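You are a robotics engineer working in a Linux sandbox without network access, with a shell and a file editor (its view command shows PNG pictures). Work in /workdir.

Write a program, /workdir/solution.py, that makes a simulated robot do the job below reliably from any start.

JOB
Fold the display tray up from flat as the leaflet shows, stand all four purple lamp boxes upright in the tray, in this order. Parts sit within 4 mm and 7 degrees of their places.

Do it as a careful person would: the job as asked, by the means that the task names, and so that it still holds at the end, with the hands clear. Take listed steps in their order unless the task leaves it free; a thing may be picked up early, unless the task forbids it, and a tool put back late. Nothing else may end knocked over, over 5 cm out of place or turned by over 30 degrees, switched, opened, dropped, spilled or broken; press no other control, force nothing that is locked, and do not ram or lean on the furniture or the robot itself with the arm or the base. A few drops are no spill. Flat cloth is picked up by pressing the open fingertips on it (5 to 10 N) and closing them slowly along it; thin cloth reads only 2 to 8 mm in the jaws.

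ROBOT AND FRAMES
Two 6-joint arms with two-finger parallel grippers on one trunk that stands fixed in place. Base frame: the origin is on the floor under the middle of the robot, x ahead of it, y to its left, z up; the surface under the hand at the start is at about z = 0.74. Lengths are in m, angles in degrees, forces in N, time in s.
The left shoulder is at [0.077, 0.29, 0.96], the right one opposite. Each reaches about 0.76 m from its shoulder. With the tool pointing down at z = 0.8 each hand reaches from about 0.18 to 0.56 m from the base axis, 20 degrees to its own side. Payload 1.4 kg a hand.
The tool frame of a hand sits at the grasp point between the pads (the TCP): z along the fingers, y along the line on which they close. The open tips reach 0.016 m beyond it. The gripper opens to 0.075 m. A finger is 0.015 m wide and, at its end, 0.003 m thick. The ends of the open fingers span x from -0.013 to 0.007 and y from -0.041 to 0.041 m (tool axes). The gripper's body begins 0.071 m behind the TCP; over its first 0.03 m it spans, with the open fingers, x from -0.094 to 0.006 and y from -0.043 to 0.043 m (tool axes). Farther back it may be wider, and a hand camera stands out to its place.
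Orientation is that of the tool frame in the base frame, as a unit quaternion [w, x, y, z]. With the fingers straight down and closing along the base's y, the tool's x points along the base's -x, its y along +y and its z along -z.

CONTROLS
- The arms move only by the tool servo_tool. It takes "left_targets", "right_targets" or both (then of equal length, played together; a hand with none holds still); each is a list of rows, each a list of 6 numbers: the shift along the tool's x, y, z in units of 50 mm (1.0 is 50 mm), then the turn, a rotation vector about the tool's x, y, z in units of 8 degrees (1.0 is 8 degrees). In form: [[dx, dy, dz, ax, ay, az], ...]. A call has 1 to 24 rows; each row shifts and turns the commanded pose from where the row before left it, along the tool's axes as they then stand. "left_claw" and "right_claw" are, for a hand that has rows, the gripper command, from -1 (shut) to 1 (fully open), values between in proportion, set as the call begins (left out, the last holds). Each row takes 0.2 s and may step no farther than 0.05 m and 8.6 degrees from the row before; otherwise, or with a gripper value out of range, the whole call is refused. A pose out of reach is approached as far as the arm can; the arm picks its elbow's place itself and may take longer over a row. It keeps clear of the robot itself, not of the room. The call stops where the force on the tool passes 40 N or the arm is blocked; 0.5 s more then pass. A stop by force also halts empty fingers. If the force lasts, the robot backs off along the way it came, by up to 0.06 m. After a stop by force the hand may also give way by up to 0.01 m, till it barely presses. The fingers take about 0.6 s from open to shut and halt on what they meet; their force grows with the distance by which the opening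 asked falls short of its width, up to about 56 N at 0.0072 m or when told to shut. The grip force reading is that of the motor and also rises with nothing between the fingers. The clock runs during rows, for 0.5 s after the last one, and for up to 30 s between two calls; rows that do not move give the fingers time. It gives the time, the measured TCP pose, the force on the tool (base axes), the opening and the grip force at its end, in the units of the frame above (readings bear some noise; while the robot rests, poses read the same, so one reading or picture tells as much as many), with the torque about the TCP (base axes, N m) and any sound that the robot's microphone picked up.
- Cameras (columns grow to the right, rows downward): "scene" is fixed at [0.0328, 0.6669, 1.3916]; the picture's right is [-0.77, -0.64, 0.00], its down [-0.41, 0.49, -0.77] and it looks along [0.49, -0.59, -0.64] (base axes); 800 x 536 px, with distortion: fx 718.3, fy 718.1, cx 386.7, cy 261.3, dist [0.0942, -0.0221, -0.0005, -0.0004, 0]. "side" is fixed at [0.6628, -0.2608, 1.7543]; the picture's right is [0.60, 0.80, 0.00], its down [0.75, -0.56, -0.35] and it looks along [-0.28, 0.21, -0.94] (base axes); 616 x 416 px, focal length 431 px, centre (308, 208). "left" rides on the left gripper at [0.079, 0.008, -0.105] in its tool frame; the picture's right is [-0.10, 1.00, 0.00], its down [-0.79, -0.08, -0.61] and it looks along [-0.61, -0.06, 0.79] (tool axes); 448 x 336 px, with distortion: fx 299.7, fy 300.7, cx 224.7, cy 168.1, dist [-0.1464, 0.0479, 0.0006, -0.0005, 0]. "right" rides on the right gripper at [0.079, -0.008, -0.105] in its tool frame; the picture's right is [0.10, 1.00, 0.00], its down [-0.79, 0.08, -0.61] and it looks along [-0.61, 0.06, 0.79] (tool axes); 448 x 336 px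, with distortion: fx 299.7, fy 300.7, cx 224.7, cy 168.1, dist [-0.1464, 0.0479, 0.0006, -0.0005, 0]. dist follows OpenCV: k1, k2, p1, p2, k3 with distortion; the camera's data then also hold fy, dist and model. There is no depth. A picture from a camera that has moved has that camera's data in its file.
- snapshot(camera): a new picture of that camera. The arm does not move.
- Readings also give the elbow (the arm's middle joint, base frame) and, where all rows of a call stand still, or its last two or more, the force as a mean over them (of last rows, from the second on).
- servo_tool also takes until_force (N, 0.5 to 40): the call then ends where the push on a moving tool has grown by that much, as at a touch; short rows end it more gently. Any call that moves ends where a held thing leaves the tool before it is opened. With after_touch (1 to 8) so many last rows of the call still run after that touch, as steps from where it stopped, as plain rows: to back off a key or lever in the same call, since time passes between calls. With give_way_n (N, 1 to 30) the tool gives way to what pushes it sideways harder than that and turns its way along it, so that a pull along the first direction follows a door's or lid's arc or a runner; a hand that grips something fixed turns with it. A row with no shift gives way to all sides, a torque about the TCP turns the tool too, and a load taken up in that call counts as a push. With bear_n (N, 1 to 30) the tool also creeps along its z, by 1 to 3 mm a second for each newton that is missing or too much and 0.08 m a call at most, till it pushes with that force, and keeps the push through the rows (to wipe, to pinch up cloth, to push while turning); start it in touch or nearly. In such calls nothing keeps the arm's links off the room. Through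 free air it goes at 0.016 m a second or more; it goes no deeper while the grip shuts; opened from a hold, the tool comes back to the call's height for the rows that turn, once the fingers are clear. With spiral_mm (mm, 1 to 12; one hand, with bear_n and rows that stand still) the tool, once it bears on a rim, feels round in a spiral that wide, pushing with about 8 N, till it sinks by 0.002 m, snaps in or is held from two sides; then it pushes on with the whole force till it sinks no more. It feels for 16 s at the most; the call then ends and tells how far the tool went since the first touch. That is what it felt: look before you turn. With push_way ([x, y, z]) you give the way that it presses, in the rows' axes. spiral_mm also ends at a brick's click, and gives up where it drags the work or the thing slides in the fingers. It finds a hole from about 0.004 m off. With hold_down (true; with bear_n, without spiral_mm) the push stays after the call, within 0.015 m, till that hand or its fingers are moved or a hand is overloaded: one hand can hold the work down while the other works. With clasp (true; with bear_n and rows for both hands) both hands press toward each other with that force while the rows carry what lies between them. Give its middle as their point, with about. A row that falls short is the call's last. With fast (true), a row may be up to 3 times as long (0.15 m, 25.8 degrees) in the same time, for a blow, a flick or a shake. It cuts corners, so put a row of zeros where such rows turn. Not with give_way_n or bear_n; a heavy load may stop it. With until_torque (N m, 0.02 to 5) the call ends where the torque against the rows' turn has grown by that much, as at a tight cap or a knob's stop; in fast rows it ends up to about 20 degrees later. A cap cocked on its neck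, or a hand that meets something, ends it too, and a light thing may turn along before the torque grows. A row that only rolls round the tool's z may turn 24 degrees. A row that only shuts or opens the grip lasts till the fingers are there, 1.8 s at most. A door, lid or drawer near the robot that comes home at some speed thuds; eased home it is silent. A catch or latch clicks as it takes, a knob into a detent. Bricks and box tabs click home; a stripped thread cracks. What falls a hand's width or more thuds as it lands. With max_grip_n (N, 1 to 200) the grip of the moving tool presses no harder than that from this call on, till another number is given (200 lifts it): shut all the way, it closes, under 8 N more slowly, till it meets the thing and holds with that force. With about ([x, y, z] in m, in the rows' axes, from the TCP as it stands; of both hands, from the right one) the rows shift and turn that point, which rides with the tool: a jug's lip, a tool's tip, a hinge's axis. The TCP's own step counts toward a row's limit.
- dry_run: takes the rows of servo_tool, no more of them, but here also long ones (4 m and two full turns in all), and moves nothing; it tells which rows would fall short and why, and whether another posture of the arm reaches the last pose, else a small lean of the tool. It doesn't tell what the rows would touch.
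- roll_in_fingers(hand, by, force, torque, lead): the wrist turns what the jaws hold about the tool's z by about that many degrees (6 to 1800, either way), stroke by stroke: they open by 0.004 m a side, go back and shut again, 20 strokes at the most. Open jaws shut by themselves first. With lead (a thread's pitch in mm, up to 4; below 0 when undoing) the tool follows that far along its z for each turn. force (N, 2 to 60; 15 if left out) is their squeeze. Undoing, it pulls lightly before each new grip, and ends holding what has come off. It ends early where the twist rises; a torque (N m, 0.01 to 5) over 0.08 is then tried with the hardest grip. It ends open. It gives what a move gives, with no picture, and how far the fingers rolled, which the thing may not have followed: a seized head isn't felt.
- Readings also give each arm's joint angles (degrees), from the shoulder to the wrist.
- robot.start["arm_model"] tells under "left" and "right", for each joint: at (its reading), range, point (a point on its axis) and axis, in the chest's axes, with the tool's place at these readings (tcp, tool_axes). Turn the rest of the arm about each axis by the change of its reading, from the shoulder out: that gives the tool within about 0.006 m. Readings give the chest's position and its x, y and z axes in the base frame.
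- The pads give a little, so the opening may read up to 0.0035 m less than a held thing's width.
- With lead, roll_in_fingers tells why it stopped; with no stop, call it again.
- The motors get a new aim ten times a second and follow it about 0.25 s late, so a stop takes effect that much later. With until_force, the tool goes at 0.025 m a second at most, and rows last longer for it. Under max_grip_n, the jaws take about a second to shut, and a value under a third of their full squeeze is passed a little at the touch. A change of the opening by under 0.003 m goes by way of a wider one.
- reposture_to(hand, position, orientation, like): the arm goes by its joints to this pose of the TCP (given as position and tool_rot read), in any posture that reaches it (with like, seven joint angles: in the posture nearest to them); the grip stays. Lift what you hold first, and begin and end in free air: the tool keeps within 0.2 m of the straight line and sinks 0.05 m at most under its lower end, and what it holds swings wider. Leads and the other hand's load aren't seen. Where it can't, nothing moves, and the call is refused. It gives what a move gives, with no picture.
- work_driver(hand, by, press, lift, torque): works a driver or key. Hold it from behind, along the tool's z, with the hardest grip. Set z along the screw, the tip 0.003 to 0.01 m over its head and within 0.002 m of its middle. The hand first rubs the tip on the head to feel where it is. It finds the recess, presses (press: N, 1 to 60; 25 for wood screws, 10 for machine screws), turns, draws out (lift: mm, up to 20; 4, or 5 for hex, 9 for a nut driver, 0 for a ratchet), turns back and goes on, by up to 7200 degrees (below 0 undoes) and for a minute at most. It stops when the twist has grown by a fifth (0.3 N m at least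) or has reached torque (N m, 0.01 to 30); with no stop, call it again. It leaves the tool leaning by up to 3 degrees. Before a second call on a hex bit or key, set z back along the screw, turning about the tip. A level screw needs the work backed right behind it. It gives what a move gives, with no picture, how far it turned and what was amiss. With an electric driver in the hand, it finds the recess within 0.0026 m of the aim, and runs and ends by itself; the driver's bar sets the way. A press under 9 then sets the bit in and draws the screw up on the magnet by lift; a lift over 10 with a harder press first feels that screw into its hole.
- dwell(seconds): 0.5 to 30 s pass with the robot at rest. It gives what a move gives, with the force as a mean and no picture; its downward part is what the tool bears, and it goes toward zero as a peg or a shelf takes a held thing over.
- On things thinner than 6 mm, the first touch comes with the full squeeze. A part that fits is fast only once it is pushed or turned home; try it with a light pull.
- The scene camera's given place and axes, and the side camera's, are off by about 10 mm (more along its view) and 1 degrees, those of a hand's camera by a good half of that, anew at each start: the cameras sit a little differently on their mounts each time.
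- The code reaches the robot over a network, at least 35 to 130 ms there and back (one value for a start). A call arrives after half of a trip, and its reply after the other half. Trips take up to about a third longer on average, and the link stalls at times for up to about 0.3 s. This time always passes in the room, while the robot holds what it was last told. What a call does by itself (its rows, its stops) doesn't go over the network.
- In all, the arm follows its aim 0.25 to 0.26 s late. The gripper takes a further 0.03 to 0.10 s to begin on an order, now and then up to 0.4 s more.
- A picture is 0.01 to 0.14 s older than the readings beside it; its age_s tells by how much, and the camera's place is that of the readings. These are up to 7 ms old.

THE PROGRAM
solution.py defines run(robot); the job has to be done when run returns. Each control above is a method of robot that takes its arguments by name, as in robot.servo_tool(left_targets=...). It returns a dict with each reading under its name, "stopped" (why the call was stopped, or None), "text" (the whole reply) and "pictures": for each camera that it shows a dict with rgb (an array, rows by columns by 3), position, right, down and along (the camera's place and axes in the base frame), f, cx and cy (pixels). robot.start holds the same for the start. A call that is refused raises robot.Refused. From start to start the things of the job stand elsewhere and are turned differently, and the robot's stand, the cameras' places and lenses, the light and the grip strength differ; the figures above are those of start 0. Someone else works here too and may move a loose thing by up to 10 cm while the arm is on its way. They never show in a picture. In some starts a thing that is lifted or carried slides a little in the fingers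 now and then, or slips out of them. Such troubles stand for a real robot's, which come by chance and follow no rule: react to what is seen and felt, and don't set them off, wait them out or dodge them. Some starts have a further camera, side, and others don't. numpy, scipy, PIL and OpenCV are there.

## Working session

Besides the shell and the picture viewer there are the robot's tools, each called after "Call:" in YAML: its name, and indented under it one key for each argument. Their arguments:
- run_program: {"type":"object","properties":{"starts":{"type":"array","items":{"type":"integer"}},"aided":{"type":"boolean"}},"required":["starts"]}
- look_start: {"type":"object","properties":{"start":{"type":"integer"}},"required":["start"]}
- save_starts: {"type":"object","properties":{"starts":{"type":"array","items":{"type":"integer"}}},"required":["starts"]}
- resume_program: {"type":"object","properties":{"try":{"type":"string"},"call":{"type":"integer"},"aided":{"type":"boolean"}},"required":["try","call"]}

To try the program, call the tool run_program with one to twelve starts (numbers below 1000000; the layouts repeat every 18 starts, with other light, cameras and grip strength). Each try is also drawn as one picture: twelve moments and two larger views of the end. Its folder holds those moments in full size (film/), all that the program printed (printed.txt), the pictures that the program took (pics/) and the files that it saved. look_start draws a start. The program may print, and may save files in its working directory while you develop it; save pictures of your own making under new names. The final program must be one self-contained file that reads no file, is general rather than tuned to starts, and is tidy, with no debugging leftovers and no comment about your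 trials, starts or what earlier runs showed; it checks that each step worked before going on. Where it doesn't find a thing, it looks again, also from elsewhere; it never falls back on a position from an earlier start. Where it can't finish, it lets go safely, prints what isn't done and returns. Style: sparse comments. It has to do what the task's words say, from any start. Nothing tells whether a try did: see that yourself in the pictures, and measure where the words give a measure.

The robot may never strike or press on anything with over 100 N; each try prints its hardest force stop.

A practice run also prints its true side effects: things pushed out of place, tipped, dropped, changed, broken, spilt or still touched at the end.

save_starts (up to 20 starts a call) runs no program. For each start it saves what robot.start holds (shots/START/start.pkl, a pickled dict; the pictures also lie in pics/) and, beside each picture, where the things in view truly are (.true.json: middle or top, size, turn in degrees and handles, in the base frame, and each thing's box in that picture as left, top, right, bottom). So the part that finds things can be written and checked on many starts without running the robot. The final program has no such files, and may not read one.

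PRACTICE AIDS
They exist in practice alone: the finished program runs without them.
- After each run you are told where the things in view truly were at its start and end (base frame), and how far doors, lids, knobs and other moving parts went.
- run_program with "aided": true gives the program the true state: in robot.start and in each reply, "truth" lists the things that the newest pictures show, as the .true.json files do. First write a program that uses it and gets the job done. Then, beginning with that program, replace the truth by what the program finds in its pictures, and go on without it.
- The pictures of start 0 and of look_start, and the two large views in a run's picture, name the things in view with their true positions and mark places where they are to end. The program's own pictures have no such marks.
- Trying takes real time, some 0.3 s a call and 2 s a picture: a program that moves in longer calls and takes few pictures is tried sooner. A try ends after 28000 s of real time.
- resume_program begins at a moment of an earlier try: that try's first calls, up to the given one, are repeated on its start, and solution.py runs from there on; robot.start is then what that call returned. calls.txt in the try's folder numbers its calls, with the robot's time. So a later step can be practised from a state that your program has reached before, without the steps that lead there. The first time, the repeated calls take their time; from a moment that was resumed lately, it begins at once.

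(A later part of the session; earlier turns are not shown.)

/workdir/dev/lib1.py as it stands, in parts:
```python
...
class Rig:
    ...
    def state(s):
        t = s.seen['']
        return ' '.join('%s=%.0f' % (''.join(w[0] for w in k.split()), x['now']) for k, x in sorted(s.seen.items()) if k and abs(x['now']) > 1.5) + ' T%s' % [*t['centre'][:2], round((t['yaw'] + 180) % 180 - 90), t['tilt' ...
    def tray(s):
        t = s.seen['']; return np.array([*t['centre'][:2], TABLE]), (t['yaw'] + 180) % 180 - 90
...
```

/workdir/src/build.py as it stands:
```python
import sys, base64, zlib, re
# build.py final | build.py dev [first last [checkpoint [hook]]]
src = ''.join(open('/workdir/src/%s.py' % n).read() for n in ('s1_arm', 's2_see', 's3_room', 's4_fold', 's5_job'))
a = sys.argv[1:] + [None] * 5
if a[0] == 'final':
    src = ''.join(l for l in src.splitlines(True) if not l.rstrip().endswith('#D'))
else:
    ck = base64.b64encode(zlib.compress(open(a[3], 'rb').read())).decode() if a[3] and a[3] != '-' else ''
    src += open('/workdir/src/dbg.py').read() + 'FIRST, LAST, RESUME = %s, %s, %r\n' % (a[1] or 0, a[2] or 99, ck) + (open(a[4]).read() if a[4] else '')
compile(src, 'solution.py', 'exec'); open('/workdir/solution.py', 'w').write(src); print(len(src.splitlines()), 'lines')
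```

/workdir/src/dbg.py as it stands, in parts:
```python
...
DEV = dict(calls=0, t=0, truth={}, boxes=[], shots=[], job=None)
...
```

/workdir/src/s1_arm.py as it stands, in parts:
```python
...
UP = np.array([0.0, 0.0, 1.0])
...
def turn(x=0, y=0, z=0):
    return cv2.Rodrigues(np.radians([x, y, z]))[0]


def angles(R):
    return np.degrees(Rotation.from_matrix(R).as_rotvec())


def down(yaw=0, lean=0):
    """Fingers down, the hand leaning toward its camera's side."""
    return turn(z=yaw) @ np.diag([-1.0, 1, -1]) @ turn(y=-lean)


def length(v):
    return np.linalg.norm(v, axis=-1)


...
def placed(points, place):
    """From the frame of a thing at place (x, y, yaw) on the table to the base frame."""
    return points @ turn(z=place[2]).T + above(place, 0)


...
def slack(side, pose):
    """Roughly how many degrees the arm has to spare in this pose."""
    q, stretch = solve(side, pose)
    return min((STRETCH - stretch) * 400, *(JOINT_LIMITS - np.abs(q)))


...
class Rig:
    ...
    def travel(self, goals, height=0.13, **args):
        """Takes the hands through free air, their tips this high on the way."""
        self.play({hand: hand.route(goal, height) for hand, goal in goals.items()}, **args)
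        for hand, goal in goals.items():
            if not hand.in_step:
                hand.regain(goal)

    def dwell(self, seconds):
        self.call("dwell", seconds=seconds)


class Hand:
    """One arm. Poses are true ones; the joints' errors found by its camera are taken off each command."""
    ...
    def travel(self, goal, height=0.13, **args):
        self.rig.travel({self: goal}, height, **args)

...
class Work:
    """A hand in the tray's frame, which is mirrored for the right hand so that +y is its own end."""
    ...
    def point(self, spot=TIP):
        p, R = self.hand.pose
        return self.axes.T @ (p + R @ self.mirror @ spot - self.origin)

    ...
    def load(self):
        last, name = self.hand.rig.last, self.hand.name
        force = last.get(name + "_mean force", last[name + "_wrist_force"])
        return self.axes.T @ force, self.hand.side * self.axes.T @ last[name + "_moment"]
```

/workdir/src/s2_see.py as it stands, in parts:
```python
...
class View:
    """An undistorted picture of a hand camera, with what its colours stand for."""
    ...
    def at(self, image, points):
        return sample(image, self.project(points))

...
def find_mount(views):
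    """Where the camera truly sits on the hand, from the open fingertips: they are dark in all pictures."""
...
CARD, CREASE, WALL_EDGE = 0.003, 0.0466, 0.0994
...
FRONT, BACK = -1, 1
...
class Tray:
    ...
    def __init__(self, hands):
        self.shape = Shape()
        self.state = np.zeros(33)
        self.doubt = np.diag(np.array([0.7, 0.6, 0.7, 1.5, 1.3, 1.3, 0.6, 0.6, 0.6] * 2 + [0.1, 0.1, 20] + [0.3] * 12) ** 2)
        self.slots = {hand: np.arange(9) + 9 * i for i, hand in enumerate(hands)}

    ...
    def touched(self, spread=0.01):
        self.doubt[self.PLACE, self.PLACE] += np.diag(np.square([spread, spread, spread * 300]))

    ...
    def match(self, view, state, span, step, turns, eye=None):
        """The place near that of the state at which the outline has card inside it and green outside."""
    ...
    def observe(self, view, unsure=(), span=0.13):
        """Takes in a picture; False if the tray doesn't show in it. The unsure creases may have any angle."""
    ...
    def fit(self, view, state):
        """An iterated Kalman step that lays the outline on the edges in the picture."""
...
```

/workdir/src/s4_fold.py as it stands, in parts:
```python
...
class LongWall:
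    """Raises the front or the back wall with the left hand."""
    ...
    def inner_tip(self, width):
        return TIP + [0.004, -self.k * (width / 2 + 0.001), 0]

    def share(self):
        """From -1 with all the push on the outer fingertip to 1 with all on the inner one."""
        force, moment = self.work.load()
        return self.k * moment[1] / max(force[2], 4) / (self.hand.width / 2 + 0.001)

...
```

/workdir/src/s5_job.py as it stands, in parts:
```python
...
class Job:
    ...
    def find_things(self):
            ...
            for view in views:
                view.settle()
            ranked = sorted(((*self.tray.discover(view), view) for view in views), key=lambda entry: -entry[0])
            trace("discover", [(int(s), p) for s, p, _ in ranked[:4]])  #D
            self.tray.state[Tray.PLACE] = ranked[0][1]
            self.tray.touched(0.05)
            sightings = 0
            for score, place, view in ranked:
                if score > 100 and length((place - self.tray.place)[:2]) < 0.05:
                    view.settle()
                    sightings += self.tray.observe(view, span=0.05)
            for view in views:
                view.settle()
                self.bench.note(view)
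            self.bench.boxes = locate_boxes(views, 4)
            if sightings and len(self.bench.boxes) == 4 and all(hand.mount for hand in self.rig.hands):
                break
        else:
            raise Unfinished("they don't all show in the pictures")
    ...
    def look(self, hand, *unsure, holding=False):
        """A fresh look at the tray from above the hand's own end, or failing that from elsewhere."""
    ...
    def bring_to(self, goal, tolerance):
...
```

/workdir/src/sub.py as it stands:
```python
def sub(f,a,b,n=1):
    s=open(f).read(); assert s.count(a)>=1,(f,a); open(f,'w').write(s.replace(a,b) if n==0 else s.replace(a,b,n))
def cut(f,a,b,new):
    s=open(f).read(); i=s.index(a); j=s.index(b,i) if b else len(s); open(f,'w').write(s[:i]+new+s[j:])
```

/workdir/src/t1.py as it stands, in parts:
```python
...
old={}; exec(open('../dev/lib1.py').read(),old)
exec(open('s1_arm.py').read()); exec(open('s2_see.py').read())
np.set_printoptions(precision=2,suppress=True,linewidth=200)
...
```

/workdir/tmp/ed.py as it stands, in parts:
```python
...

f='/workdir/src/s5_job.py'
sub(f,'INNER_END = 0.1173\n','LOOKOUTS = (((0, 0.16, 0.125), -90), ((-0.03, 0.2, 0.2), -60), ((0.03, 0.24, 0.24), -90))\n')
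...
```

```bash
cd /workdir/src; for s in 1 2 3 4 5 7; do echo "## $s"; grep -E "fit" ../runs/045_start$s/log.txt | head -12 | sed -E 's/ +/ /g' | cut -c1-110; done; python3 - <<'E'
import pickle
for s in (3,):
    d=pickle.load(open('/workdir/runs/045_start%d/ck_end.pkl'%s,'rb'))
    for k,v in d['truth'].items(): print(k,v)
E
```

```text
## 1
17/19 fit r sur 3 hits 217 sh 0.98 [0.394 -0.100 -12.6] | T[0.39, -0.09, -11, 0]
17/19 fit l sur 3 hits 209 sh 0.98 [0.391 -0.093 -11.1] | T[0.39, -0.09, -11, 0]
17/19 fit r sur 1 hits 206 sh 0.98 [0.390 -0.095 -11.3] | T[0.39, -0.09, -11, 0]
17/19 fit l sur 4 hits 133 sh 0.96 [0.391 -0.094 -11.3] | T[0.39, -0.09, -11, 0]
17/19 fit r sur 6 hits 88 sh 0.94 [0.389 -0.097 -10.9] | T[0.39, -0.09, -11, 0]
17/19 fit l sur 2 hits 52 sh 0.92 [0.389 -0.095 -10.8] | T[0.39, -0.09, -11, 0]
17/19 fit r sur 3 hits 45 sh 0.98 [0.388 -0.095 -10.9] | T[0.39, -0.09, -11, 0]
78/122 fit r sur 3 hits 169 sh 0.99 [0.388 -0.095 -11.0] | T[0.39, -0.09, -11, 0]
81/128 fit l sur 8 hits 143 sh 0.97 [0.387 -0.095 -11.4] | T[0.39, -0.09, -11, 0]
89/147 fit l sur 1 hits 144 sh 0.99 [0.363 -0.001 4.5] | T[0.363, 0.004, 5, 0]
103/171 fit l sur 14 hits 140 sh 0.96 fw=2 [0.365 -0.000 4.6] | T[0.364, 0.004, 5, 0]
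119/195 fit l sur 13 hits 139 sh 0.96 fw=2 [0.368 -0.000 4.0] | T[0.366, 0.004, 5, 0]
## 2
17/18 fit r sur 2 hits 132 sh 0.98 [0.483 -0.169 38.0] | T[0.488, -0.172, 38, 0]
17/18 fit r sur 7 hits 135 sh 0.99 [0.479 -0.165 39.7] | T[0.488, -0.172, 38, 0]
17/18 fit r sur 8 hits 132 sh 0.98 [0.472 -0.161 39.0] | T[0.488, -0.172, 38, 0]
17/18 fit r sur 7 hits 126 sh 0.94 [0.470 -0.162 38.1] | T[0.488, -0.172, 38, 0]
17/18 fit l sur 9 hits 113 sh 0.96 [0.475 -0.174 36.4] | T[0.488, -0.172, 38, 0]
17/18 fit r sur 2 hits 108 sh 1.00 [0.476 -0.175 36.8] | T[0.488, -0.172, 38, 0]
17/18 fit l sur 1 hits 75 sh 0.88 [0.476 -0.174 36.6] | T[0.488, -0.172, 38, 0]
17/18 fit l sur 3 hits 91 sh 0.97 [0.477 -0.173 36.7] | T[0.488, -0.172, 38, 0]
## 3
17/19 fit r sur 2 hits 155 sh 0.97 [0.535 -0.000 -3.8] | T[0.527, 0.013, -1, 0]
17/19 fit r sur 5 hits 150 sh 0.95 [0.528 -0.000 -2.7] | T[0.527, 0.013, -1, 0]
17/19 fit r sur 2 hits 119 sh 0.93 [0.525 0.003 -1.9] | T[0.527, 0.013, -1, 0]
17/19 fit r sur 1 hits 67 sh 0.96 [0.524 0.004 -1.9] | T[0.527, 0.013, -1, 0]
74/120 fit r sur 6 hits 150 sh 0.77 [0.524 0.004 -2.1] | T[0.527, 0.013, -1, 0]
77/127 fit l sur 5 hits 114 sh 0.88 MOVED [0.531 0.016 4.7] | T[0.527, 0.013, -1, 0]
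85/148 fit l sur 8 hits 145 sh 0.97 [0.458 0.006 19.1] | T[0.456, 0.0, 13, 0]
103/172 fit l sur 17 hits 132 sh 0.98 [0.462 0.009 19.1] | T[0.457, 0.0, 13, 0]
121/197 fit l sur 13 hits 143 sh 0.99 fw=2 [0.461 0.008 19.2] | T[0.457, 0.0, 13, 0]
140/222 fit l sur 12 hits 142 sh 0.98 fw=3 [0.461 0.008 19.1] | T[0.457, 0.0, 13, 0]
160/248 fit l sur 12 hits 144 sh 0.98 fw=3 [0.461 0.007 18.9] | T[0.458, 0.0, 13, 0]
180/274 fit l sur 12 hits 133 sh 0.97 fw=3 [0.462 0.007 18.6] | T[0.459, 0.0, 12, 0]
## 4
17/19 fit l sur 1 hits 202 sh 0.96 [0.459 0.005 19.9] | T[0.45, -0.003, 17, 0]
17/19 fit l sur 3 hits 187 sh 0.98 [0.448 0.005 18.8] | T[0.45, -0.003, 17, 0]
17/19 fit r sur 9 hits 147 sh 0.99 [0.444 -0.000 17.6] | T[0.45, -0.003, 17, 0]
17/19 fit r sur 4 hits 187 sh 0.98 [0.443 -0.004 17.3] | T[0.45, -0.003, 17, 0]
17/19 fit r sur 1 hits 83 sh 0.93 [0.443 -0.004 17.4] | T[0.45, -0.003, 17, 0]
17/19 fit l sur 4 hits 90 sh 0.97 [0.443 -0.001 17.3] | T[0.45, -0.003, 17, 0]
17/19 fit l sur 4 hits 77 sh 0.97 [0.441 -0.002 17.3] | T[0.45, -0.003, 17, 0]
48/77 fit r sur 3 hits 160 sh 0.98 [0.440 -0.001 17.5] | T[0.45, -0.003, 17, 0]
51/83 fit l sur 5 hits 162 sh 0.97 [0.439 -0.000 17.3] | T[0.45, -0.003, 17, 0]
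59/102 fit l sur 0 hits 154 sh 0.98 [0.392 -0.000 9.1] | T[0.403, -0.003, 9, 0]
74/125 fit l sur 0 hits 183 sh 0.98 fw=18 [0.395 0.001 8.9] | fw=16 T[0.405, -0.003, 9, 0]
83/139 fit l sur 3 hits 157 sh 0.96 fw=60 [0.406 -0.004 9.0] | fw=59 T[0.417, -0.007, 9, 0]
## 5
17/18 fit r sur 0 hits 193 sh 0.98 [0.370 -0.107 40.8] | T[0.367, -0.108, 41, 0]
17/18 fit r sur 2 hits 209 sh 0.90 [0.368 -0.109 40.4] | T[0.367, -0.108, 41, 0]
17/18 fit l sur 3 hits 149 sh 0.97 [0.370 -0.111 39.5] | T[0.367, -0.108, 41, 0]
17/18 fit r sur 3 hits 92 sh 0.98 [0.370 -0.112 39.7] | T[0.367, -0.108, 41, 0]
17/18 fit r sur 4 hits 60 sh 0.94 [0.369 -0.111 39.8] | T[0.367, -0.108, 41, 0]
17/18 fit r sur 1 hits 65 sh 0.88 [0.370 -0.110 40.0] | T[0.367, -0.108, 41, 0]
76/117 fit r sur 3 hits 172 sh 0.87 [0.369 -0.111 39.9] | T[0.367, -0.108, 41, 0]
79/123 fit l sur 6 hits 145 sh 0.99 [0.371 -0.114 39.5] | T[0.367, -0.108, 41, 0]
89/142 fit l sur 3 hits 164 sh 0.99 [0.353 -0.001 5.1] | T[0.348, 0.003, 6, 0]
104/167 fit l sur 2 hits 154 sh 0.99 fw=14 [0.352 0.000 6.9] | bw=13 T[0.345, 0.003, 8, 0]
113/185 fit l sur 1 hits 154 sh 0.97 fw=59 [0.363 -0.004 8.0] | bw=59 T[0.357, 0.001, 9, 0]
122/218 fit l sur 1 hits 162 sh 0.99 fw=84 [0.365 -0.007 8.3] | bw=84 T[0.359, -0.005, 9, 0]
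## 7
17/18 fit r sur 1 hits 164 sh 0.97 [0.515 -0.014 -0.3] | T[0.512, -0.013, 0, 0]
17/18 fit r sur 1 hits 185 sh 0.99 [0.514 -0.016 -0.4] | T[0.512, -0.013, 0, 0]
17/18 fit l sur 4 hits 103 sh 0.89 [0.512 -0.014 0.1] | T[0.512, -0.013, 0, 0]
17/18 fit r sur 1 hits 108 sh 0.93 [0.513 -0.014 0.1] | T[0.512, -0.013, 0, 0]
17/18 fit l sur 3 hits 113 sh 0.92 [0.509 -0.009 0.5] | T[0.512, -0.013, 0, 0]
17/18 fit l sur 3 hits 146 sh 0.96 [0.508 -0.008 0.8] | T[0.512, -0.013, 0, 0]
17/18 fit r sur 1 hits 64 sh 0.93 [0.508 -0.007 0.9] | T[0.512, -0.013, 0, 0]
17/18 fit l sur 5 hits 63 sh 0.91 [0.507 -0.003 0.8] | T[0.512, -0.013, 0, 0]
61/95 fit r sur 3 hits 112 sh 0.97 [0.507 -0.002 1.1] | T[0.512, -0.013, 0, 0]
64/101 fit l sur 9 hits 138 sh 0.97 [0.505 -0.003 1.1] | T[0.512, -0.013, 0, 0]
72/120 fit l sur 0 hits 129 sh 0.98 [0.455 0.003 18.5] | T[0.463, -0.006, 17, 0]
88/144 fit l sur 5 hits 125 sh 0.95 fw=9 [0.458 0.006 18.6] | fw=7 T[0.465, -0.006, 17, 0]
 {'name': 'display tray', 'centre': [0.48, -0.01, 0.741], 'size': [0.251, 0.093, 0.003], 'yaw': -75.0, 'tilt': 0, 'foot_top_z': [0.74, 0.743]}
right front ear {'name': 'display tray right front ear', 'centre': [0.447, -0.166, 0.744], 'handles': [[0.455, -0.179, 0.744]], 'moves': 'turns', 'axis': [-0.96, -0.25, 0.09], 'pivot': [0.44, -0.147, 0.744], 'now': 0.4, 'shut_open': [90.0, 0.0]}
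right inner wall {'name': 'display tray right inner wall', 'centre': [0.534, -0.214, 0.742], 'handles': [[0.538, -0.232, 0.742]], 'moves': 'turns', 'axis': [-0.97, -0.25, 0.0], 'pivot': [0.527, -0.189, 0.742], 'now': 0.0, 'shut_open': [90.0, 0.0]}
right wall top {'name': 'display tray right wall top', 'centre': [0.526, -0.186, 0.742], 'moves': 'turns', 'axis': [-0.97, -0.25, 0.0], 'pivot': [0.526, -0.183, 0.742], 'now': -0.0, 'shut_open': [90.0, 0.0]}
right outer wall {'name': 'display tray right outer wall', 'centre': [0.519, -0.157, 0.742], 'moves': 'turns', 'axis': [-0.97, -0.25, 0.0], 'pivot': [0.512, -0.131, 0.741], 'now': 0.2, 'shut_open': [90.0, 0.0]}
right back ear {'name': 'display tray right back ear', 'centre': [0.585, -0.129, 0.742], 'handles': [[0.586, -0.144, 0.742]], 'moves': 'turns', 'axis': [-0.97, -0.25, 0.0], 'pivot': [0.583, -0.11, 0.742], 'now': 0.1, 'shut_open': [90.0, 0.0]}
front wall {'name': 'display tray front wall', 'centre': [0.41, -0.028, 0.744], 'moves': 'turns', 'axis': [-0.25, 0.97, 0.0], 'pivot': [0.435, -0.022, 0.741], 'now': 5.3, 'shut_open': [90.0, 0.0]}
left inner wall {'name': 'display tray left inner wall', 'centre': [0.427, 0.195, 0.742], 'handles': [[0.422, 0.212, 0.742]], 'moves': 'turns', 'axis': [0.97, 0.25, 0.0], 'pivot': [0.433, 0.17, 0.742], 'now': -0.0, 'shut_open': [90.0, 0.0]}
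left wall top {'name': 'display tray left wall top', 'centre': [0.434, 0.167, 0.742], 'moves': 'turns', 'axis': [0.97, 0.25, 0.0], 'pivot': [0.435, 0.163, 0.742], 'now': -0.0, 'shut_open': [90.0, 0.0]}
left front ear {'name': 'display tray left front ear', 'centre': [0.375, 0.11, 0.744], 'handles': [[0.375, 0.125, 0.744]], 'moves': 'turns', 'axis': [0.96, 0.25, -0.09], 'pivot': [0.378, 0.09, 0.744], 'now': 1.2, 'shut_open': [90.0, 0.0]}
left outer wall {'name': 'display tray left outer wall', 'centre': [0.442, 0.138, 0.742], 'moves': 'turns', 'axis': [0.97, 0.25, 0.0], 'pivot': [0.449, 0.112, 0.741], 'now': 0.5, 'shut_open': [90.0, 0.0]}
back wall {'name': 'display tray back wall', 'centre': [0.551, 0.009, 0.742], 'moves': 'turns', 'axis': [0.25, -0.97, 0.0], 'pivot': [0.525, 0.002, 0.741], 'now': 0.1, 'shut_open': [90.0, 0.0]}
left back ear {'name': 'display tray left back ear', 'centre': [0.513, 0.146, 0.742], 'handles': [[0.506, 0.159, 0.742]], 'moves': 'turns', 'axis': [0.97, 0.25, 0.0], 'pivot': [0.521, 0.127, 0.742], 'now': 0.1, 'shut_open': [90.0, 0.0]}
```

```bash
cd /workdir/src; head -12 ../runs/045_start3/log.txt | cut -c1-260; cat > off.py <<'E'
import pickle, json, sys, glob
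from PIL import Image
for n in ('s1_arm','s2_see','s3_room','s4_fold','s5_job'): exec(open('/workdir/src/%s.py'%n).read())
_view=Hand.view
exec(open('/workdir/src/dbg.py').read())
def trace(*a): print(*a)
class R_: pass
def load(run):
    shots=pickle.load(open('/workdir/runs/%s/shots.pkl'%run,'rb'))
    rb=R_(); rb.start={h+k:v for h in ('left','right') for k,v in (('_position',[.3,0,1]),('_tool_rot',[0,0,1,0]))}
    job=Job(rb); DEV['job']=job
    return job,shots
def view_of(job,run,s):
    h=getattr(job.rig,s['hand']); x,y,z,w=Rotation.from_matrix(s['reading'][1]).as_quat()
    job.rig.last={**job.rig.last,h.name+'_position':s['reading'][0],h.name+'_tool_rot':[w,x,y,z],h.name+'_grip_width':s['width']}
    f='/workdir/runs/%s/pics/%03d_%s.png'%(run,s['call'],s['hand'])
    DEV['truth']=s['truth']; DEV['boxes']=s['boxes']; DEV['calls']=s['call']
    return View({**s['pic'],'rgb':np.array(Image.open(f).convert('RGB'))},h)
def true_place(s):
    t=s['truth']['']; return np.array([*t['centre'][:2],(t['yaw']+180)%180-90])
E
python3 - <<'E'
exec(open('/workdir/src/off.py').read())
run='045_start3'
job,shots=load(run)
print([(s['call'],s['hand'][0],s['by'][0]) for s in shots])
import os; print(sorted(f for f in os.listdir('/workdir/runs/%s/pics'%run) if f.endswith('png')))
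E
```

```text
0/0 ===== finding the blank and the boxes |  T[0.527, 0.013, -1, 0] [0. 0. 0. 0. 0. 0. 0. 0. 0.] [0. 0. 0. 0. 0. 0. 0. 0. 0.]
17/19 mount left [-0.926  0.374  2.76   0.461]
17/19 mount right [ 2.762 -0.411  5.046  0.208]
17/19 discover [(573, array([ 0.544,  0.012, -6.   ])), (496, array([ 0.532,  0.012, -6.   ])), (470, array([ 0.544,  0.024, -6.   ])), (436, array([0.58, 0.  , 6.  ]))]
17/19 fit r sur 2 hits 155 sh 0.97  [0.535 -0.000 -3.8] |  T[0.527, 0.013, -1, 0]
17/19 fit r sur 5 hits 150 sh 0.95  [0.528 -0.000 -2.7] |  T[0.527, 0.013, -1, 0]
17/19 fit r sur 2 hits 119 sh 0.93  [0.525 0.003 -1.9] |  T[0.527, 0.013, -1, 0]
17/19 fit r sur 1 hits 67 sh 0.96  [0.524 0.004 -1.9] |  T[0.527, 0.013, -1, 0]
17/19 box score 0.30 [ 0.425 -0.395]
17/19 box score 0.22 [ 0.395 -0.23 ]
17/19 box score 0.19 [0.42  0.195]
17/19 box score 0.15 [ 0.375 -0.005]
[(4, 'l', 'survey'), (5, 'r', 'survey'), (7, 'l', 'survey'), (8, 'r', 'survey'), (10, 'l', 'survey'), (11, 'r', 'survey'), (13, 'l', 'survey'), (14, 'r', 'survey'), (16, 'l', 'survey'), (17, 'r', 'survey'), (20, 'r', 'pick'), (22, 'r', 'pick'), (25, 'r', 'take'), (31, 'r', 'put_on_table'), (33, 'r', 'pick'), (35, 'r', 'pick'), (38, 'r', 'take'), (44, 'r', 'put_on_table'), (47, 'l', 'pick'), (49, 'l', 'pick'), (52, 'l', 'take'), (58, 'l', 'put_on_table'), (61, 'r', 'pick'), (63, 'r', 'pick'), (66, 'r', 'take'), (72, 'r', 'put_on_table'), (74, 'r', 'glimpse'), (77, 'l', 'glimpse'), (85, 'l', 'glimpse'), (103, 'l', 'glimpse'), (121, 'l', 'glimpse'), (140, 'l', 'glimpse'), (160, 'l', 'glimpse'), (180, 'l', 'glimpse'), (199, 'l', 'glimpse'), (217, 'l', 'glimpse'), (236, 'l', 'glimpse'), (253, 'l', 'glimpse'), (262, 'l', 'glimpse'), (271, 'l', 'glimpse'), (279, 'l', 'glimpse'), (287, 'l', 'glimpse'), (307, 'l', 'glimpse'),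 (314, 'l', 'glimpse')]
['000_left.png', '000_right.png', '000_scene.png', '000_side.png', '004_left.png', '006_right.png', '008_left.png', '009_right.png', '012_left.png', '013_right.png', '015_left.png', '016_right.png', '019_left.png', '020_right.png', '024_right.png', '027_right.png', '030_right.png', '038_right.png', '040_right.png', '043_right.png', '046_right.png', '054_right.png', '058_left.png', '060_left.png', '064_left.png', '072_left.png', '076_right.png', '078_right.png', '082_right.png', '089_right.png', '092_right.png', '096_left.png', '106_left.png', '126_left.png', '147_left.png', '168_left.png', '190_left.png', '212_left.png', '232_left.png', '252_left.png', '272_left.png', '291_left.png', '301_left.png', '310_left.png', '319_left.png', '328_left.png', '349_left.png', '357_left.png']
```

```bash
cd /workdir/src; python3 - <<'E'
s=open('off.py').read()
s=s.replace("    rb=R_()","    files=sorted((f for f in glob.glob('/workdir/runs/%s/pics/*.png'%run) if '/000_' not in f),key=lambda f:int(f.split('/')[-1].split('_')[0]))\n    for s,f in zip(shots,files): s['file']=f; assert s['hand'] in f\n    rb=R_()")
s=s.replace("f='/workdir/runs/%s/pics/%03d_%s.png'%(run,s['call'],s['hand'])","f=s['file']")
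open('off.py','w').write(s)
E
cat > t2.py <<'E'
exec(open('/workdir/src/off.py').read())
def trace(*a): pass
def trace_fit(*a): pass
for run in sys.argv[1:]:
    job,shots=load(run); tr=job.tray
    tr.doubt=np.diag(np.array([1.5,1,1,4,4,4,.6,.6,.6]*2+[.1,.1,20]+[.3]*12)**2)
    vs=[view_of(job,run,s) for s in shots[:10]]
    for h in job.rig.hands: h.mount=find_mount([v for v in vs if v.hand is h])
    n={'left':0,'right':0}
    for s in shots:
        if s['by'][0] not in('survey','glimpse') or any(abs(x.get('now',0))>3 for x in s['truth'].values()): continue
        if s['by'][0]=='glimpse' and '' not in s['truth']: continue
        v=view_of(job,run,s); tr.state[18:21]=true_place(s)
        i=np.arange(18,21); tr.doubt[i,:]=0; tr.doubt[:,i]=0; tr.doubt[i,i]=[1e-6,1e-6,.1]
        guess=tr.state.copy(); sc,guess[18:21]=tr.match(v,guess,.08,.009,np.arange(-3,4)*4)
        if sc<100: continue
        guess[18:21]=tr.match(v,guess,.009,.003,np.arange(-3,4))[1]
        st,db,sur,hits,sh=tr.fit(v,guess)
        if hits>40 and sh>.7:
            tr.state,tr.doubt=st,db; n[s['hand']]+=1
            for h,sl in tr.slots.items(): h.errors=st[sl]
            own=tr.slots[v.hand]; tr.doubt[own[:6],own[:6]]+=np.square([.05,.08,.08,.2,.2,.2])
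    print(run,n,*[h.errors.round(1) for h in job.rig.hands])
E
python3 t2.py 045_start{1,2,3,4,5,7}
```

```text
045_start1 {'left': 15, 'right': 5} [-1.1 -0.2  0.1 -0.7  1.5 -1.6 -0.2 -1.   0.2] [ 1.2  0.9 -1.3  1.  -2.3 -0.3  0.2 -0.8 -0.3]
045_start2 {'left': 18, 'right': 30} [-1.6  0.3 -0.5  0.5  2.7 -3.   0.2 -1.   0.1] [-0.6  2.2 -2.6  3.4  1.4 -1.4  1.  -1.5  1.4]
045_start3 {'left': 14, 'right': 5} [-0.7  2.8 -3.6  4.   2.1  5.9  0.4 -0.9 -0.1] [ 1.1  0.9 -1.5  1.3 -2.9 -1.4 -0.  -0.4  0.1]
045_start4 {'left': 7, 'right': 5} [-0.1  1.6 -2.3  2.8  1.   2.6 -0.1 -0.3 -0.2] [ 0.9  0.7 -1.   1.9 -2.9 -0.9  0.  -0.1 -0.1]
045_start5 {'left': 4, 'right': 6} [ 0.6 -1.   1.1 -1.2 -1.1 -2.5  0.1 -0.2 -0.2] [ 0.1  0.2 -0.6  0.6 -0.2 -0.3  0.3 -0.6  0.2]
045_start7 {'left': 6, 'right': 5} [-0.7  1.5 -1.8  2.9  3.5 -0.   0.2 -0.4 -0.4] [ 0.  -0.1 -0.3 -0.2  0.2 -0.1  0.4 -0.5 -0. ]
```

```bash
cd /workdir/src; python3 - <<'E'
from sub import *
sub('s2_see.py',"[0.7, 0.6, 0.7, 1.5, 1.3, 1.3, 0.6, 0.6, 0.6] * 2","[0.9, 0.8, 0.9, 2.5, 2.5, 2.5, 0.5, 0.6, 0.5] * 2")
sub('s5_job.py',"length((place - self.tray.place)[:2]) < 0.05:","length((place - self.tray.place)[:2]) < 0.1:")
sub('s5_job.py',"self.tray.observe(view, span=0.05)","self.tray.observe(view, span=0.09)")
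E
cat > t3.py <<'E'
exec(open('/workdir/src/off.py').read())
for run in sys.argv[1:]:
    job,shots=load(run); it=iter([shots[:10],shots[10:20]])
    job.survey=lambda st:[view_of(job,run,s) for s in next(it)]
    _t=trace
    def trace(*a):
        if not str(a[0]).startswith(('box','mount','edge','disc')): print(*a)
    job.find_things(); print(run,*[h.errors.round(1) for h in job.rig.hands],job.front_place,job.work_place)
E
python3 t3.py 045_start{2,3,7} | cut -c1-150
cat > h1.py <<'E'
def wall_now(job, k):
    T = DEV['truth']; a, b = T['front wall'], T['back wall']
    if a['pivot'][0] > b['pivot'][0]: a, b = b, a
    return (a if k == FRONT else b)['now']
def trial(job, k, name, slant=5, twist=0, level=-1.5, seat=None, F=22, grip=12, first=None, fast=False, w=0.054, along=0.09, rockF=None):
    hand = job.rig.left
    job.look(hand)
    wall = LongWall(hand, k); work = wall.work = Work(hand, job.tray.place); wall.slant = slant
    def rot(a): return turn(y=-k * a) @ down(-90 + twist * k, slant)
    def lean(): return -k * angles(work.rot() @ rot(0).T)[1]
    middle = np.array([k * (0.099 - w / 2) + 0.002, along, 0.002]); out = []
    def press(a, *forces, **args): hand.go(*[work.at(middle, rot(a), -f * UP) for f in forces], **args)
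    def note(tag): out.append('%s l%.1f w%.1f s%.1f a%.1f' % (tag, lean(), hand.width * 1000, wall.share(), wall_now(job, k)))
    hand.travel(work.at(middle + 0.02 * UP, rot(level)), 0.09, width=w + 0.016, max_grip_n=200)
    press(level, 3, step=0.008); middle[:2] = work.point()[:2]
    press(level, 6, 9, 12)
    press(level, 12, width=w); note('cl'); middle[:2] = work.point()[:2]
    if seat is not None:
        press(seat, 15, 19, F); note('seat')
        hand.go(wait=2, width=0, max_grip_n=first or grip); note('sq')
    else:
        press(level, 15, 19, F)
        hand.go(wait=2, width=0, max_grip_n=first or grip); note('sq')
    tip = wall.inner_tip(hand.width); root = np.r_[work.point(tip)[:2], 0.002]; start = level if seat is None else seat
    def rock(force, *leans, **args): hand.go(*[work.at(root, rot(a), -force * UP, tip) for a in leans], **args)
    G = rockF or F
    if first: rock(G, 0.5, wait=1); note('r0'); rock(G, 0.5, wait=2, width=0, max_grip_n=grip)
    else: rock(G, 2)
    note('r2')
    rock(G, 6); note('r6')
    rock(G, 12); note('r12')
    rock(G, 19); note('r19')
    if hand.width > w - 0.012: job.rig.dwell(2); note('+2s')
    rock(10, 8)
    hand.go(work.at(root + 0.004 * UP, rot(8), spot=tip), width=0.072, wait=1, max_grip_n=200)
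    hand.go(work.at(work.point() + 0.06 * UP, work.rot())); job.tray.touched()
    trace('TRIAL', k, name, ' | '.join(out), 'rest %.1f' % wall_now(job, k))
SETS = [dict(), dict(level=-2.5), dict(seat=-4), dict(seat=-4, first=5), dict(seat=-4, first=5, grip=20, F=28), dict(grip=7), dict(grip=20, F=28),
        dict(slant=0), dict(slant=0, seat=-4, first=5), dict(twist=4), dict(twist=-4), dict(slant=-5), dict(slant=10), dict()]
def HOOK(job, steps):
    def go():
        for s in SETS:
            job.bring_to(job.front_place, 0.02)
            trial(job, FRONT, str(s).replace("'", '').replace(' ', ''), **s)
    return [('exp', go)]
E
python3 build.py dev 2 3 ../runs/045_start1/ck_raising_the_front.pkl h1.py
```

```text
fit r sur 1 hits 132 sh 0.98  [0.480 -0.169 38.0] |  T[0.488, -0.172, 38, 0]
fit r sur 4 hits 135 sh 0.99  [0.478 -0.162 40.4] |  T[0.488, -0.172, 38, 0]
fit r sur 6 hits 132 sh 0.98  [0.472 -0.160 39.1] |  T[0.488, -0.172, 38, 0]
fit r sur 7 hits 126 sh 0.94  [0.470 -0.161 38.2] |  T[0.488, -0.172, 38, 0]
fit l sur 6 hits 110 sh 0.94  [0.475 -0.175 36.2] |  T[0.488, -0.172, 38, 0]
fit r sur 3 hits 108 sh 1.00  [0.476 -0.176 36.6] |  T[0.488, -0.172, 38, 0]
fit l sur 2 hits 75 sh 0.87  [0.476 -0.174 36.6] |  T[0.488, -0.172, 38, 0]
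fit l sur 2 hits 91 sh 0.97  [0.477 -0.173 36.7] |  T[0.488, -0.172, 38, 0]
045_start2 [-0.9 -0.8  0.3  0.8  2.  -0.8  0.  -0.5 -0.1] [-1.5  0.1 -0.5  3.6  2.4 -0.4  0.8 -0.8  0.3] [ 0.451  0.    20.   ] [0.39 0.   0.  ]
fit r sur 1 hits 156 sh 0.97  [0.534 -0.002 -3.8] |  T[0.527, 0.013, -1, 0]
fit r sur 4 hits 150 sh 0.95  [0.525 0.000 -2.2] |  T[0.527, 0.013, -1, 0]
fit r sur 2 hits 119 sh 0.94  [0.524 0.002 -1.8] |  T[0.527, 0.013, -1, 0]
fit l sur 8 hits 170 sh 0.95  [0.519 0.011 -0.7] |  T[0.527, 0.013, -1, 0]
fit l sur 7 hits 94 sh 0.98  [0.516 0.017 -0.8] |  T[0.527, 0.013, -1, 0]
fit l sur 6 hits 136 sh 0.96  [0.515 0.020 -0.9] |  T[0.527, 0.013, -1, 0]
fit r sur 1 hits 66 sh 0.94  [0.515 0.019 -0.6] |  T[0.527, 0.013, -1, 0]
fit l sur 2 hits 63 sh 0.85  [0.515 0.020 -0.5] |  T[0.527, 0.013, -1, 0]
fit l sur 2 hits 70 sh 0.94  [0.515 0.020 -0.5] |  T[0.527, 0.013, -1, 0]
045_start3 [-0.3  0.3 -0.3  3.6  0.9  5.4  0.4 -0.9  0.3] [ 1.7 -0.3 -0.2  2.  -2.3 -1.1 -0.  -0.4 -0.2] [ 0.446  0.    20.   ] [0.385 0.    0.   ]
fit r sur 0 hits 164 sh 0.97  [0.515 -0.014 -0.3] |  T[0.512, -0.013, 0, 0]
fit r sur 1 hits 186 sh 0.99  [0.514 -0.017 -0.5] |  T[0.512, -0.013, 0, 0]
fit l sur 2 hits 104 sh 0.90  [0.512 -0.013 0.1] |  T[0.512, -0.013, 0, 0]
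fit r sur 1 hits 108 sh 0.93  [0.512 -0.013 0.2] |  T[0.512, -0.013, 0, 0]
fit l sur 2 hits 113 sh 0.92  [0.508 -0.007 0.7] |  T[0.512, -0.013, 0, 0]
fit l sur 2 hits 155 sh 0.97  [0.508 -0.006 0.9] |  T[0.512, -0.013, 0, 0]
fit r sur 1 hits 64 sh 0.93  [0.508 -0.005 1.0] |  T[0.512, -0.013, 0, 0]
fit l sur 3 hits 63 sh 0.91  [0.507 -0.002 0.9] |  T[0.512, -0.013, 0, 0]
045_start7 [ 0.   0.1 -0.   3.2  2.4 -0.4  0.  -0.4 -0.1] [ 1.3 -0.2 -0.4 -0.1  0.3  0.1  0.2 -0.6  0. ] [ 0.456  0.    20.   ] [0.395 0.    0.   ]
1519 lines
```

Call:
resume_program:
  try: "045_start1"
  call: 81
  aided: true

```text
start 1: the program ran to its end; ended at 510 s after 242 calls; force stops 0; side effects: none; picture: runs/046_start1/film.png
truly, at the start (base frame, m): display tray middle [0.39, -0.09, 0.741], turned -101.0 degrees; purple lamp box middle [0.215, 0.101, 0.788], turned 90.0 degrees; purple lamp box middle [0.215, 0.018, 0.788], turned -77.0 degrees; purple lamp box middle [0.477, -0.409, 0.788], turned -13.0 degrees; purple lamp box middle [0.383, -0.457, 0.788], turned 89.0 degrees; display tray front wall middle [0.318, -0.077, 0.741], turned to -0.0 degrees (shut 90.0, open 0.0); display tray left front ear middle [0.346, 0.063, 0.741], turned to 0.0 degrees (shut 90.0, open 0.0); display tray right inner wall middle [0.351, -0.298, 0.741], turned to -0.0 degrees (shut 90.0, open 0.0); display tray right wall top middle [0.357, -0.27, 0.741], turned to -0.0 degrees (shut 90.0, open 0.0); display tray right outer wall middle [0.362, -0.24, 0.741], turned to 0.0 degrees (shut 90.0, open 0.0); display tray right front ear middle [0.294, -0.217, 0.741], turned to 0.0 degrees (shut 90.0, open 0.0); display tray left outer wall middle [0.418, 0.059,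 0.741], turned to 0.0 degrees (shut 90.0, open 0.0); display tray left wall top middle [0.423, 0.089, 0.741], turned to -0.0 degrees (shut 90.0, open 0.0); display tray right back ear middle [0.434, -0.243, 0.741], turned to 0.0 degrees (shut 90.0, open 0.0); display tray left inner wall middle [0.429, 0.117, 0.741], turned to -0.0 degrees (shut 90.0, open 0.0); display tray back wall middle [0.462, -0.104, 0.741], turned to -0.0 degrees (shut 90.0, open 0.0)
truly, at the end (base frame, m): display tray middle [0.368, -0.004, 0.741], turned -85.0 degrees; purple lamp box middle [0.542, 0.355, 0.788], turned 96.0 degrees; purple lamp box middle [0.557, 0.254, 0.788], turned -95.0 degrees; purple lamp box middle [0.555, -0.396, 0.788], turned -11.0 degrees; purple lamp box middle [0.466, -0.495, 0.788], turned 64.0 degrees; display tray left inner wall middle [0.347, 0.207, 0.742], turned to -0.1 degrees (shut 90.0, open 0.0); display tray right inner wall middle [0.388, -0.214, 0.742], turned to -0.0 degrees (shut 90.0, open 0.0); display tray right front ear middle [0.312, -0.152, 0.751], turned to 0.3 degrees (shut 90.0, open 0.0); display tray right wall top middle [0.385, -0.185, 0.742], turned to 0.1 degrees (shut 90.0, open 0.0); display tray left wall top middle [0.35, 0.178, 0.742], turned to 0.1 degrees (shut 90.0, open 0.0); display tray left front ear middle [0.285, 0.131, 0.751], turned to 0.6 degrees (shut 90.0, open 0.0); display tray right outer wall middle [0.382, -0.156, 0.742], turned to 0.1 degrees (shut 90.0, open 0.0); display tray left outer wall middle [0.353, 0.148, 0.742], turned to 0.4 degrees (shut 90.0, open 0.0); display tray left back ear middle [0.425, 0.145, 0.742], turned to 0.3 degrees (shut 90.0, open 0.0); display tray right back ear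 middle [0.452, -0.139, 0.742], turned to 0.2 degrees (shut 90.0, open 0.0); display tray front wall middle [0.297, -0.011, 0.751], turned to 21.8 degrees (shut 90.0, open 0.0)
truly, parts that move: display tray front wall turns from 90 (shut) to 0 (open) degrees: -0 at the start, -0 to 43.2 on the way, 21.8 at the end; display tray left front ear turns from 90 (shut) to 0 (open) degrees: 0 at the start, 0 to 0.8 on the way, 0.6 at the end; display tray right inner wall turns from 90 (shut) to 0 (open) degrees: -0 at the start, -0 to -0 on the way, -0 at the end; display tray right wall top turns from 90 (shut) to 0 (open) degrees: -0 at the start, -0 to 0.2 on the way, 0.1 at the end; display tray right outer wall turns from 90 (shut) to 0 (open) degrees: 0 at the start, 0 to 0.4 on the way, 0.1 at the end; display tray right front ear turns from 90 (shut) to 0 (open) degrees: 0 at the start, 0 to 0.3 on the way, 0.3 at the end; display tray left outer wall turns from 90 (shut) to 0 (open) degrees: 0 at the start, 0 to 1 on the way, 0.4 at the end; display tray left wall top turns from 90 (shut) to 0 (open) degrees: -0 at the start, -0.1 to 0.3 on the way, 0.1 at the end
```

```bash
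cd /workdir/src; grep TRIAL ../runs/046_start1/log.txt | cut -d' ' -f4-
```

```text
{} cl l-2.0 w55.6 s0.8 a0.3 | sq l-1.9 w55.3 s0.9 a0.3 | r2 l1.4 w55.1 s1.5 a3.5 | r6 l5.0 w55.0 s1.4 a7.5 | r12 l10.8 w54.9 s1.8 a13.7 | r19 l16.9 w37.4 s1.1 a0.3 rest 0.3
{level:-2.5} cl l-2.4 w54.7 s-0.0 a0.8 | sq l-2.1 w53.4 s0.4 a0.7 | r2 l1.1 w53.3 s1.3 a3.5 | r6 l4.9 w53.2 s1.5 a7.5 | r12 l10.7 w53.0 s1.7 a13.0 | r19 l17.1 w36.7 s1.2 a0.6 rest 0.6
{seat:-4} cl l-1.9 w54.9 s0.8 a1.0 | seat l-2.7 w53.4 s-0.8 a0.7 | sq l-2.5 w48.8 s-0.1 a0.8 | r2 l1.3 w48.8 s1.6 a4.1 | r6 l4.9 w48.8 s1.7 a7.6 | r12 l9.7 w27.2 s1.2 a1.3 | r19 l14.7 w14.4 s1.6 a1.3 rest 1.2
{seat:-4,first:5} cl l-1.9 w55.4 s1.1 a1.6 | seat l-2.5 w54.2 s-0.7 a1.1 | sq l-2.7 w49.0 s-0.1 a1.3 | r0 l-0.2 w49.0 s1.5 a3.1 | r2 l-0.1 w48.8 s1.4 a3.3 | r6 l5.0 w48.8 s1.8 a8.3 | r12 l10.6 w48.8 s1.7 a13.9 | r19 l16.8 w31.1 s0.9 a1.0 rest 1.0
{seat:-4,first:5,grip:20,F:28} cl l-1.6 w55.4 s0.7 a0.9 | seat l-2.5 w54.1 s-0.7 a0.5 | sq l-2.3 w51.7 s-0.3 a0.5 | r0 l-0.4 w51.7 s1.4 a1.5 | r2 l-0.4 w51.2 s1.4 a1.5 | r6 l4.5 w51.1 s1.5 a6.5 | r12 l10.4 w51.0 s1.5 a12.5 | r19 l16.5 w31.9 s1.2 a2.1 rest 2.2
{grip:7} cl l-1.6 w54.9 s0.8 a2.7 | sq l-1.6 w54.9 s0.9 a2.3 | r2 l1.6 w54.7 s1.3 a5.4 | r6 l5.4 w46.9 s1.3 a4.2 | r12 l9.4 w27.9 s1.4 a4.2 | r19 l15.0 w12.0 s1.9 a4.2 rest 3.9
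{grip:20,F:28} cl l-1.7 w54.9 s0.7 a4.6 | sq l-1.7 w54.3 s0.9 a4.1 | r2 l1.4 w54.3 s1.2 a7.4 | r6 l4.8 w54.2 s1.5 a11.0 | r12 l11.5 w51.0 s1.4 a17.6 | r19 l17.7 w50.1 s1.4 a24.0 | +2s l17.7 w50.1 s1.4 a24.0 rest 8.9
{slant:0} cl l-1.5 w54.3 s0.8 a9.9 | sq l-1.7 w54.0 s0.9 a9.6 | r2 l1.6 w54.0 s1.5 a12.8 | r6 l5.2 w53.8 s1.5 a16.7 | r12 l11.0 w53.6 s1.6 a23.0 | r19 l18.0 w53.0 s1.6 a30.7 | +2s l18.1 w53.0 s1.6 a30.8 rest 12.8
{slant:0,seat:-4,first:5} cl l-2.0 w55.6 s1.1 a14.0 | seat l-3.3 w55.3 s-0.3 a12.6 | sq l-3.3 w55.3 s-0.3 a12.6 | r0 l-0.2 w55.1 s1.4 a15.6 | r2 l-0.1 w54.9 s1.4 a15.8 | r6 l4.7 w54.5 s1.3 a21.1 | r12 l10.5 w54.2 s1.7 a27.6 | r19 l17.6 w53.6 s1.6 a35.5 | +2s l17.6 w53.6 s1.5 a35.5 rest 15.9
{twist:4} cl l-2.2 w54.6 s0.7 a16.3 | sq l-2.1 w54.2 s1.2 a16.1 | r2 l1.2 w54.1 s1.5 a19.4 | r6 l5.1 w53.8 s1.4 a23.9 | r12 l10.9 w53.4 s1.6 a30.3 | r19 l18.6 w49.3 s1.5 a37.6 | +2s l18.7 w48.9 s1.4 a37.5 rest 17.4
{twist:-4} cl l-2.1 w55.4 s0.8 a18.7 | sq l-2.1 w54.9 s0.9 a18.6 | r2 l1.3 w54.6 s1.3 a22.4 | r6 l5.1 w54.3 s1.4 a26.6 | r12 l10.8 w54.0 s1.5 a32.9 | r19 l18.3 w49.4 s1.4 a39.7 | +2s l18.3 w49.4 s1.4 a39.6 rest 19.2
{slant:-5} cl l-1.2 w54.7 s0.7 a20.8 | sq l-1.5 w53.6 s0.8 a20.3 | r2 l1.6 w53.3 s1.4 a23.7 | r6 l5.6 w51.7 s1.5 a28.2 | r12 l11.6 w48.4 s1.3 a34.2 | r19 l18.4 w47.8 s1.5 a41.2 | +2s l18.6 w47.8 s1.6 a41.3 rest 20.4
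{slant:10} cl l-1.9 w53.8 s0.9 a21.1 | sq l-2.1 w52.9 s1.2 a21.2 | r2 l1.5 w52.6 s1.5 a25.0 | r6 l5.1 w52.4 s1.5 a29.1 | r12 l11.7 w48.2 s1.4 a35.7 | r19 l18.1 w47.8 s1.6 a42.1 | +2s l18.4 w47.7 s1.6 a42.5 rest 21.3
{} cl l-1.5 w54.9 s0.7 a22.5 | sq l-1.8 w54.3 s0.9 a22.2 | r2 l1.6 w54.0 s1.5 a25.8 | r6 l5.3 w53.7 s1.5 a30.1 | r12 l11.3 w51.7 s1.2 a36.5 | r19 l18.6 w47.5 s1.4 a43.2 | +2s l18.6 w47.5 s1.4 a43.1 rest 21.8
```

```bash
cd /workdir/src; python3 - <<'E'
exec(open('/workdir/src/off.py').read())
for k,slant,lean in ((-1,5,31),(-1,25,36),(-1,25,52),(-1,35,52),(-1,15,52),(1,5,31),(1,10,52)):
    print('k',k,'slant',slant,'lean',lean)
    for yaw in (-10,0,10,20,30):
        row=[]
        for x in (.33,.36,.39,.42,.45,.48):
            R=turn(z=yaw)@turn(y=-k*lean)@down(-90,slant)
            back=0.038 if lean>40 else 0.016
            p=placed(np.array([k*CREASE,.09,.0015]),np.array([x,0,yaw]))
            row.append(slack(1,(p-back*R[:,2],R)))
        print('  yaw',yaw,np.round(row))
E
```

```text
k -1 slant 5 lean 31
  yaw -10 [ 19.  13.   6.  -4. -14. -16.]
  yaw 0 [ 25.  19.  13.   5.  -8. -12.]
  yaw 10 [33. 27. 21. 14.  4. -9.]
  yaw 20 [41. 35. 29. 23. 15.  4.]
  yaw 30 [50. 44. 38. 32. 24. 13.]
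k -1 slant 25 lean 36
  yaw -10 [ 21.  15.   7.  -3. -15. -16.]
  yaw 0 [ 33.  27.  20.  12.   2. -11.]
  yaw 10 [45. 41. 34. 27. 19.  9.]
  yaw 20 [44. 44. 44. 43. 35. 23.]
  yaw 30 [42. 44. 44. 44. 44. 38.]
k -1 slant 25 lean 52
  yaw -10 [-10. -23. -28. -29. -32. -44.]
  yaw 0 [  4.  -4. -16. -24. -25. -31.]
  yaw 10 [ 19.  11.   3.  -8. -20. -20.]
  yaw 20 [ 34.  29.  21.  13.   3. -13.]
  yaw 30 [31. 31. 32. 32. 27. 17.]
k -1 slant 35 lean 52
  yaw -10 [ -4. -15. -27. -28. -29. -39.]
  yaw 0 [ 11.   3.  -6. -23. -24. -24.]
  yaw 10 [ 29.  21.  14.   5.  -7. -17.]
  yaw 20 [28. 29. 29. 28. 20. 10.]
  yaw 30 [27. 27. 27. 27. 27. 27.]
k -1 slant 15 lean 52
  yaw -10 [-16. -28. -29. -29. -37. -48.]
  yaw 0 [ -3. -13. -26. -26. -27. -38.]
  yaw 10 [  9.   1.  -9. -22. -23. -26.]
  yaw 20 [ 23.  16.   8.  -2. -17. -18.]
  yaw 30 [36. 33. 25. 17.  8. -7.]
k 1 slant 5 lean 31
  yaw -10 [42. 47. 50. 48. 46. 44.]
  yaw 0 [42. 47. 53. 58. 56. 52.]
  yaw 10 [43. 48. 54. 60. 61. 52.]
  yaw 20 [46. 51. 56. 62. 59. 50.]
  yaw 30 [50. 54. 58. 59. 55. 47.]
k 1 slant 10 lean 52
  yaw -10 [21. 26. 31. 37. 41. 39.]
  yaw 0 [23. 27. 32. 37. 43. 48.]
  yaw 10 [28. 31. 35. 40. 45. 51.]
  yaw 20 [35. 37. 41. 44. 47. 49.]
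  yaw 30 [34. 35. 37. 38. 40. 41.]
```

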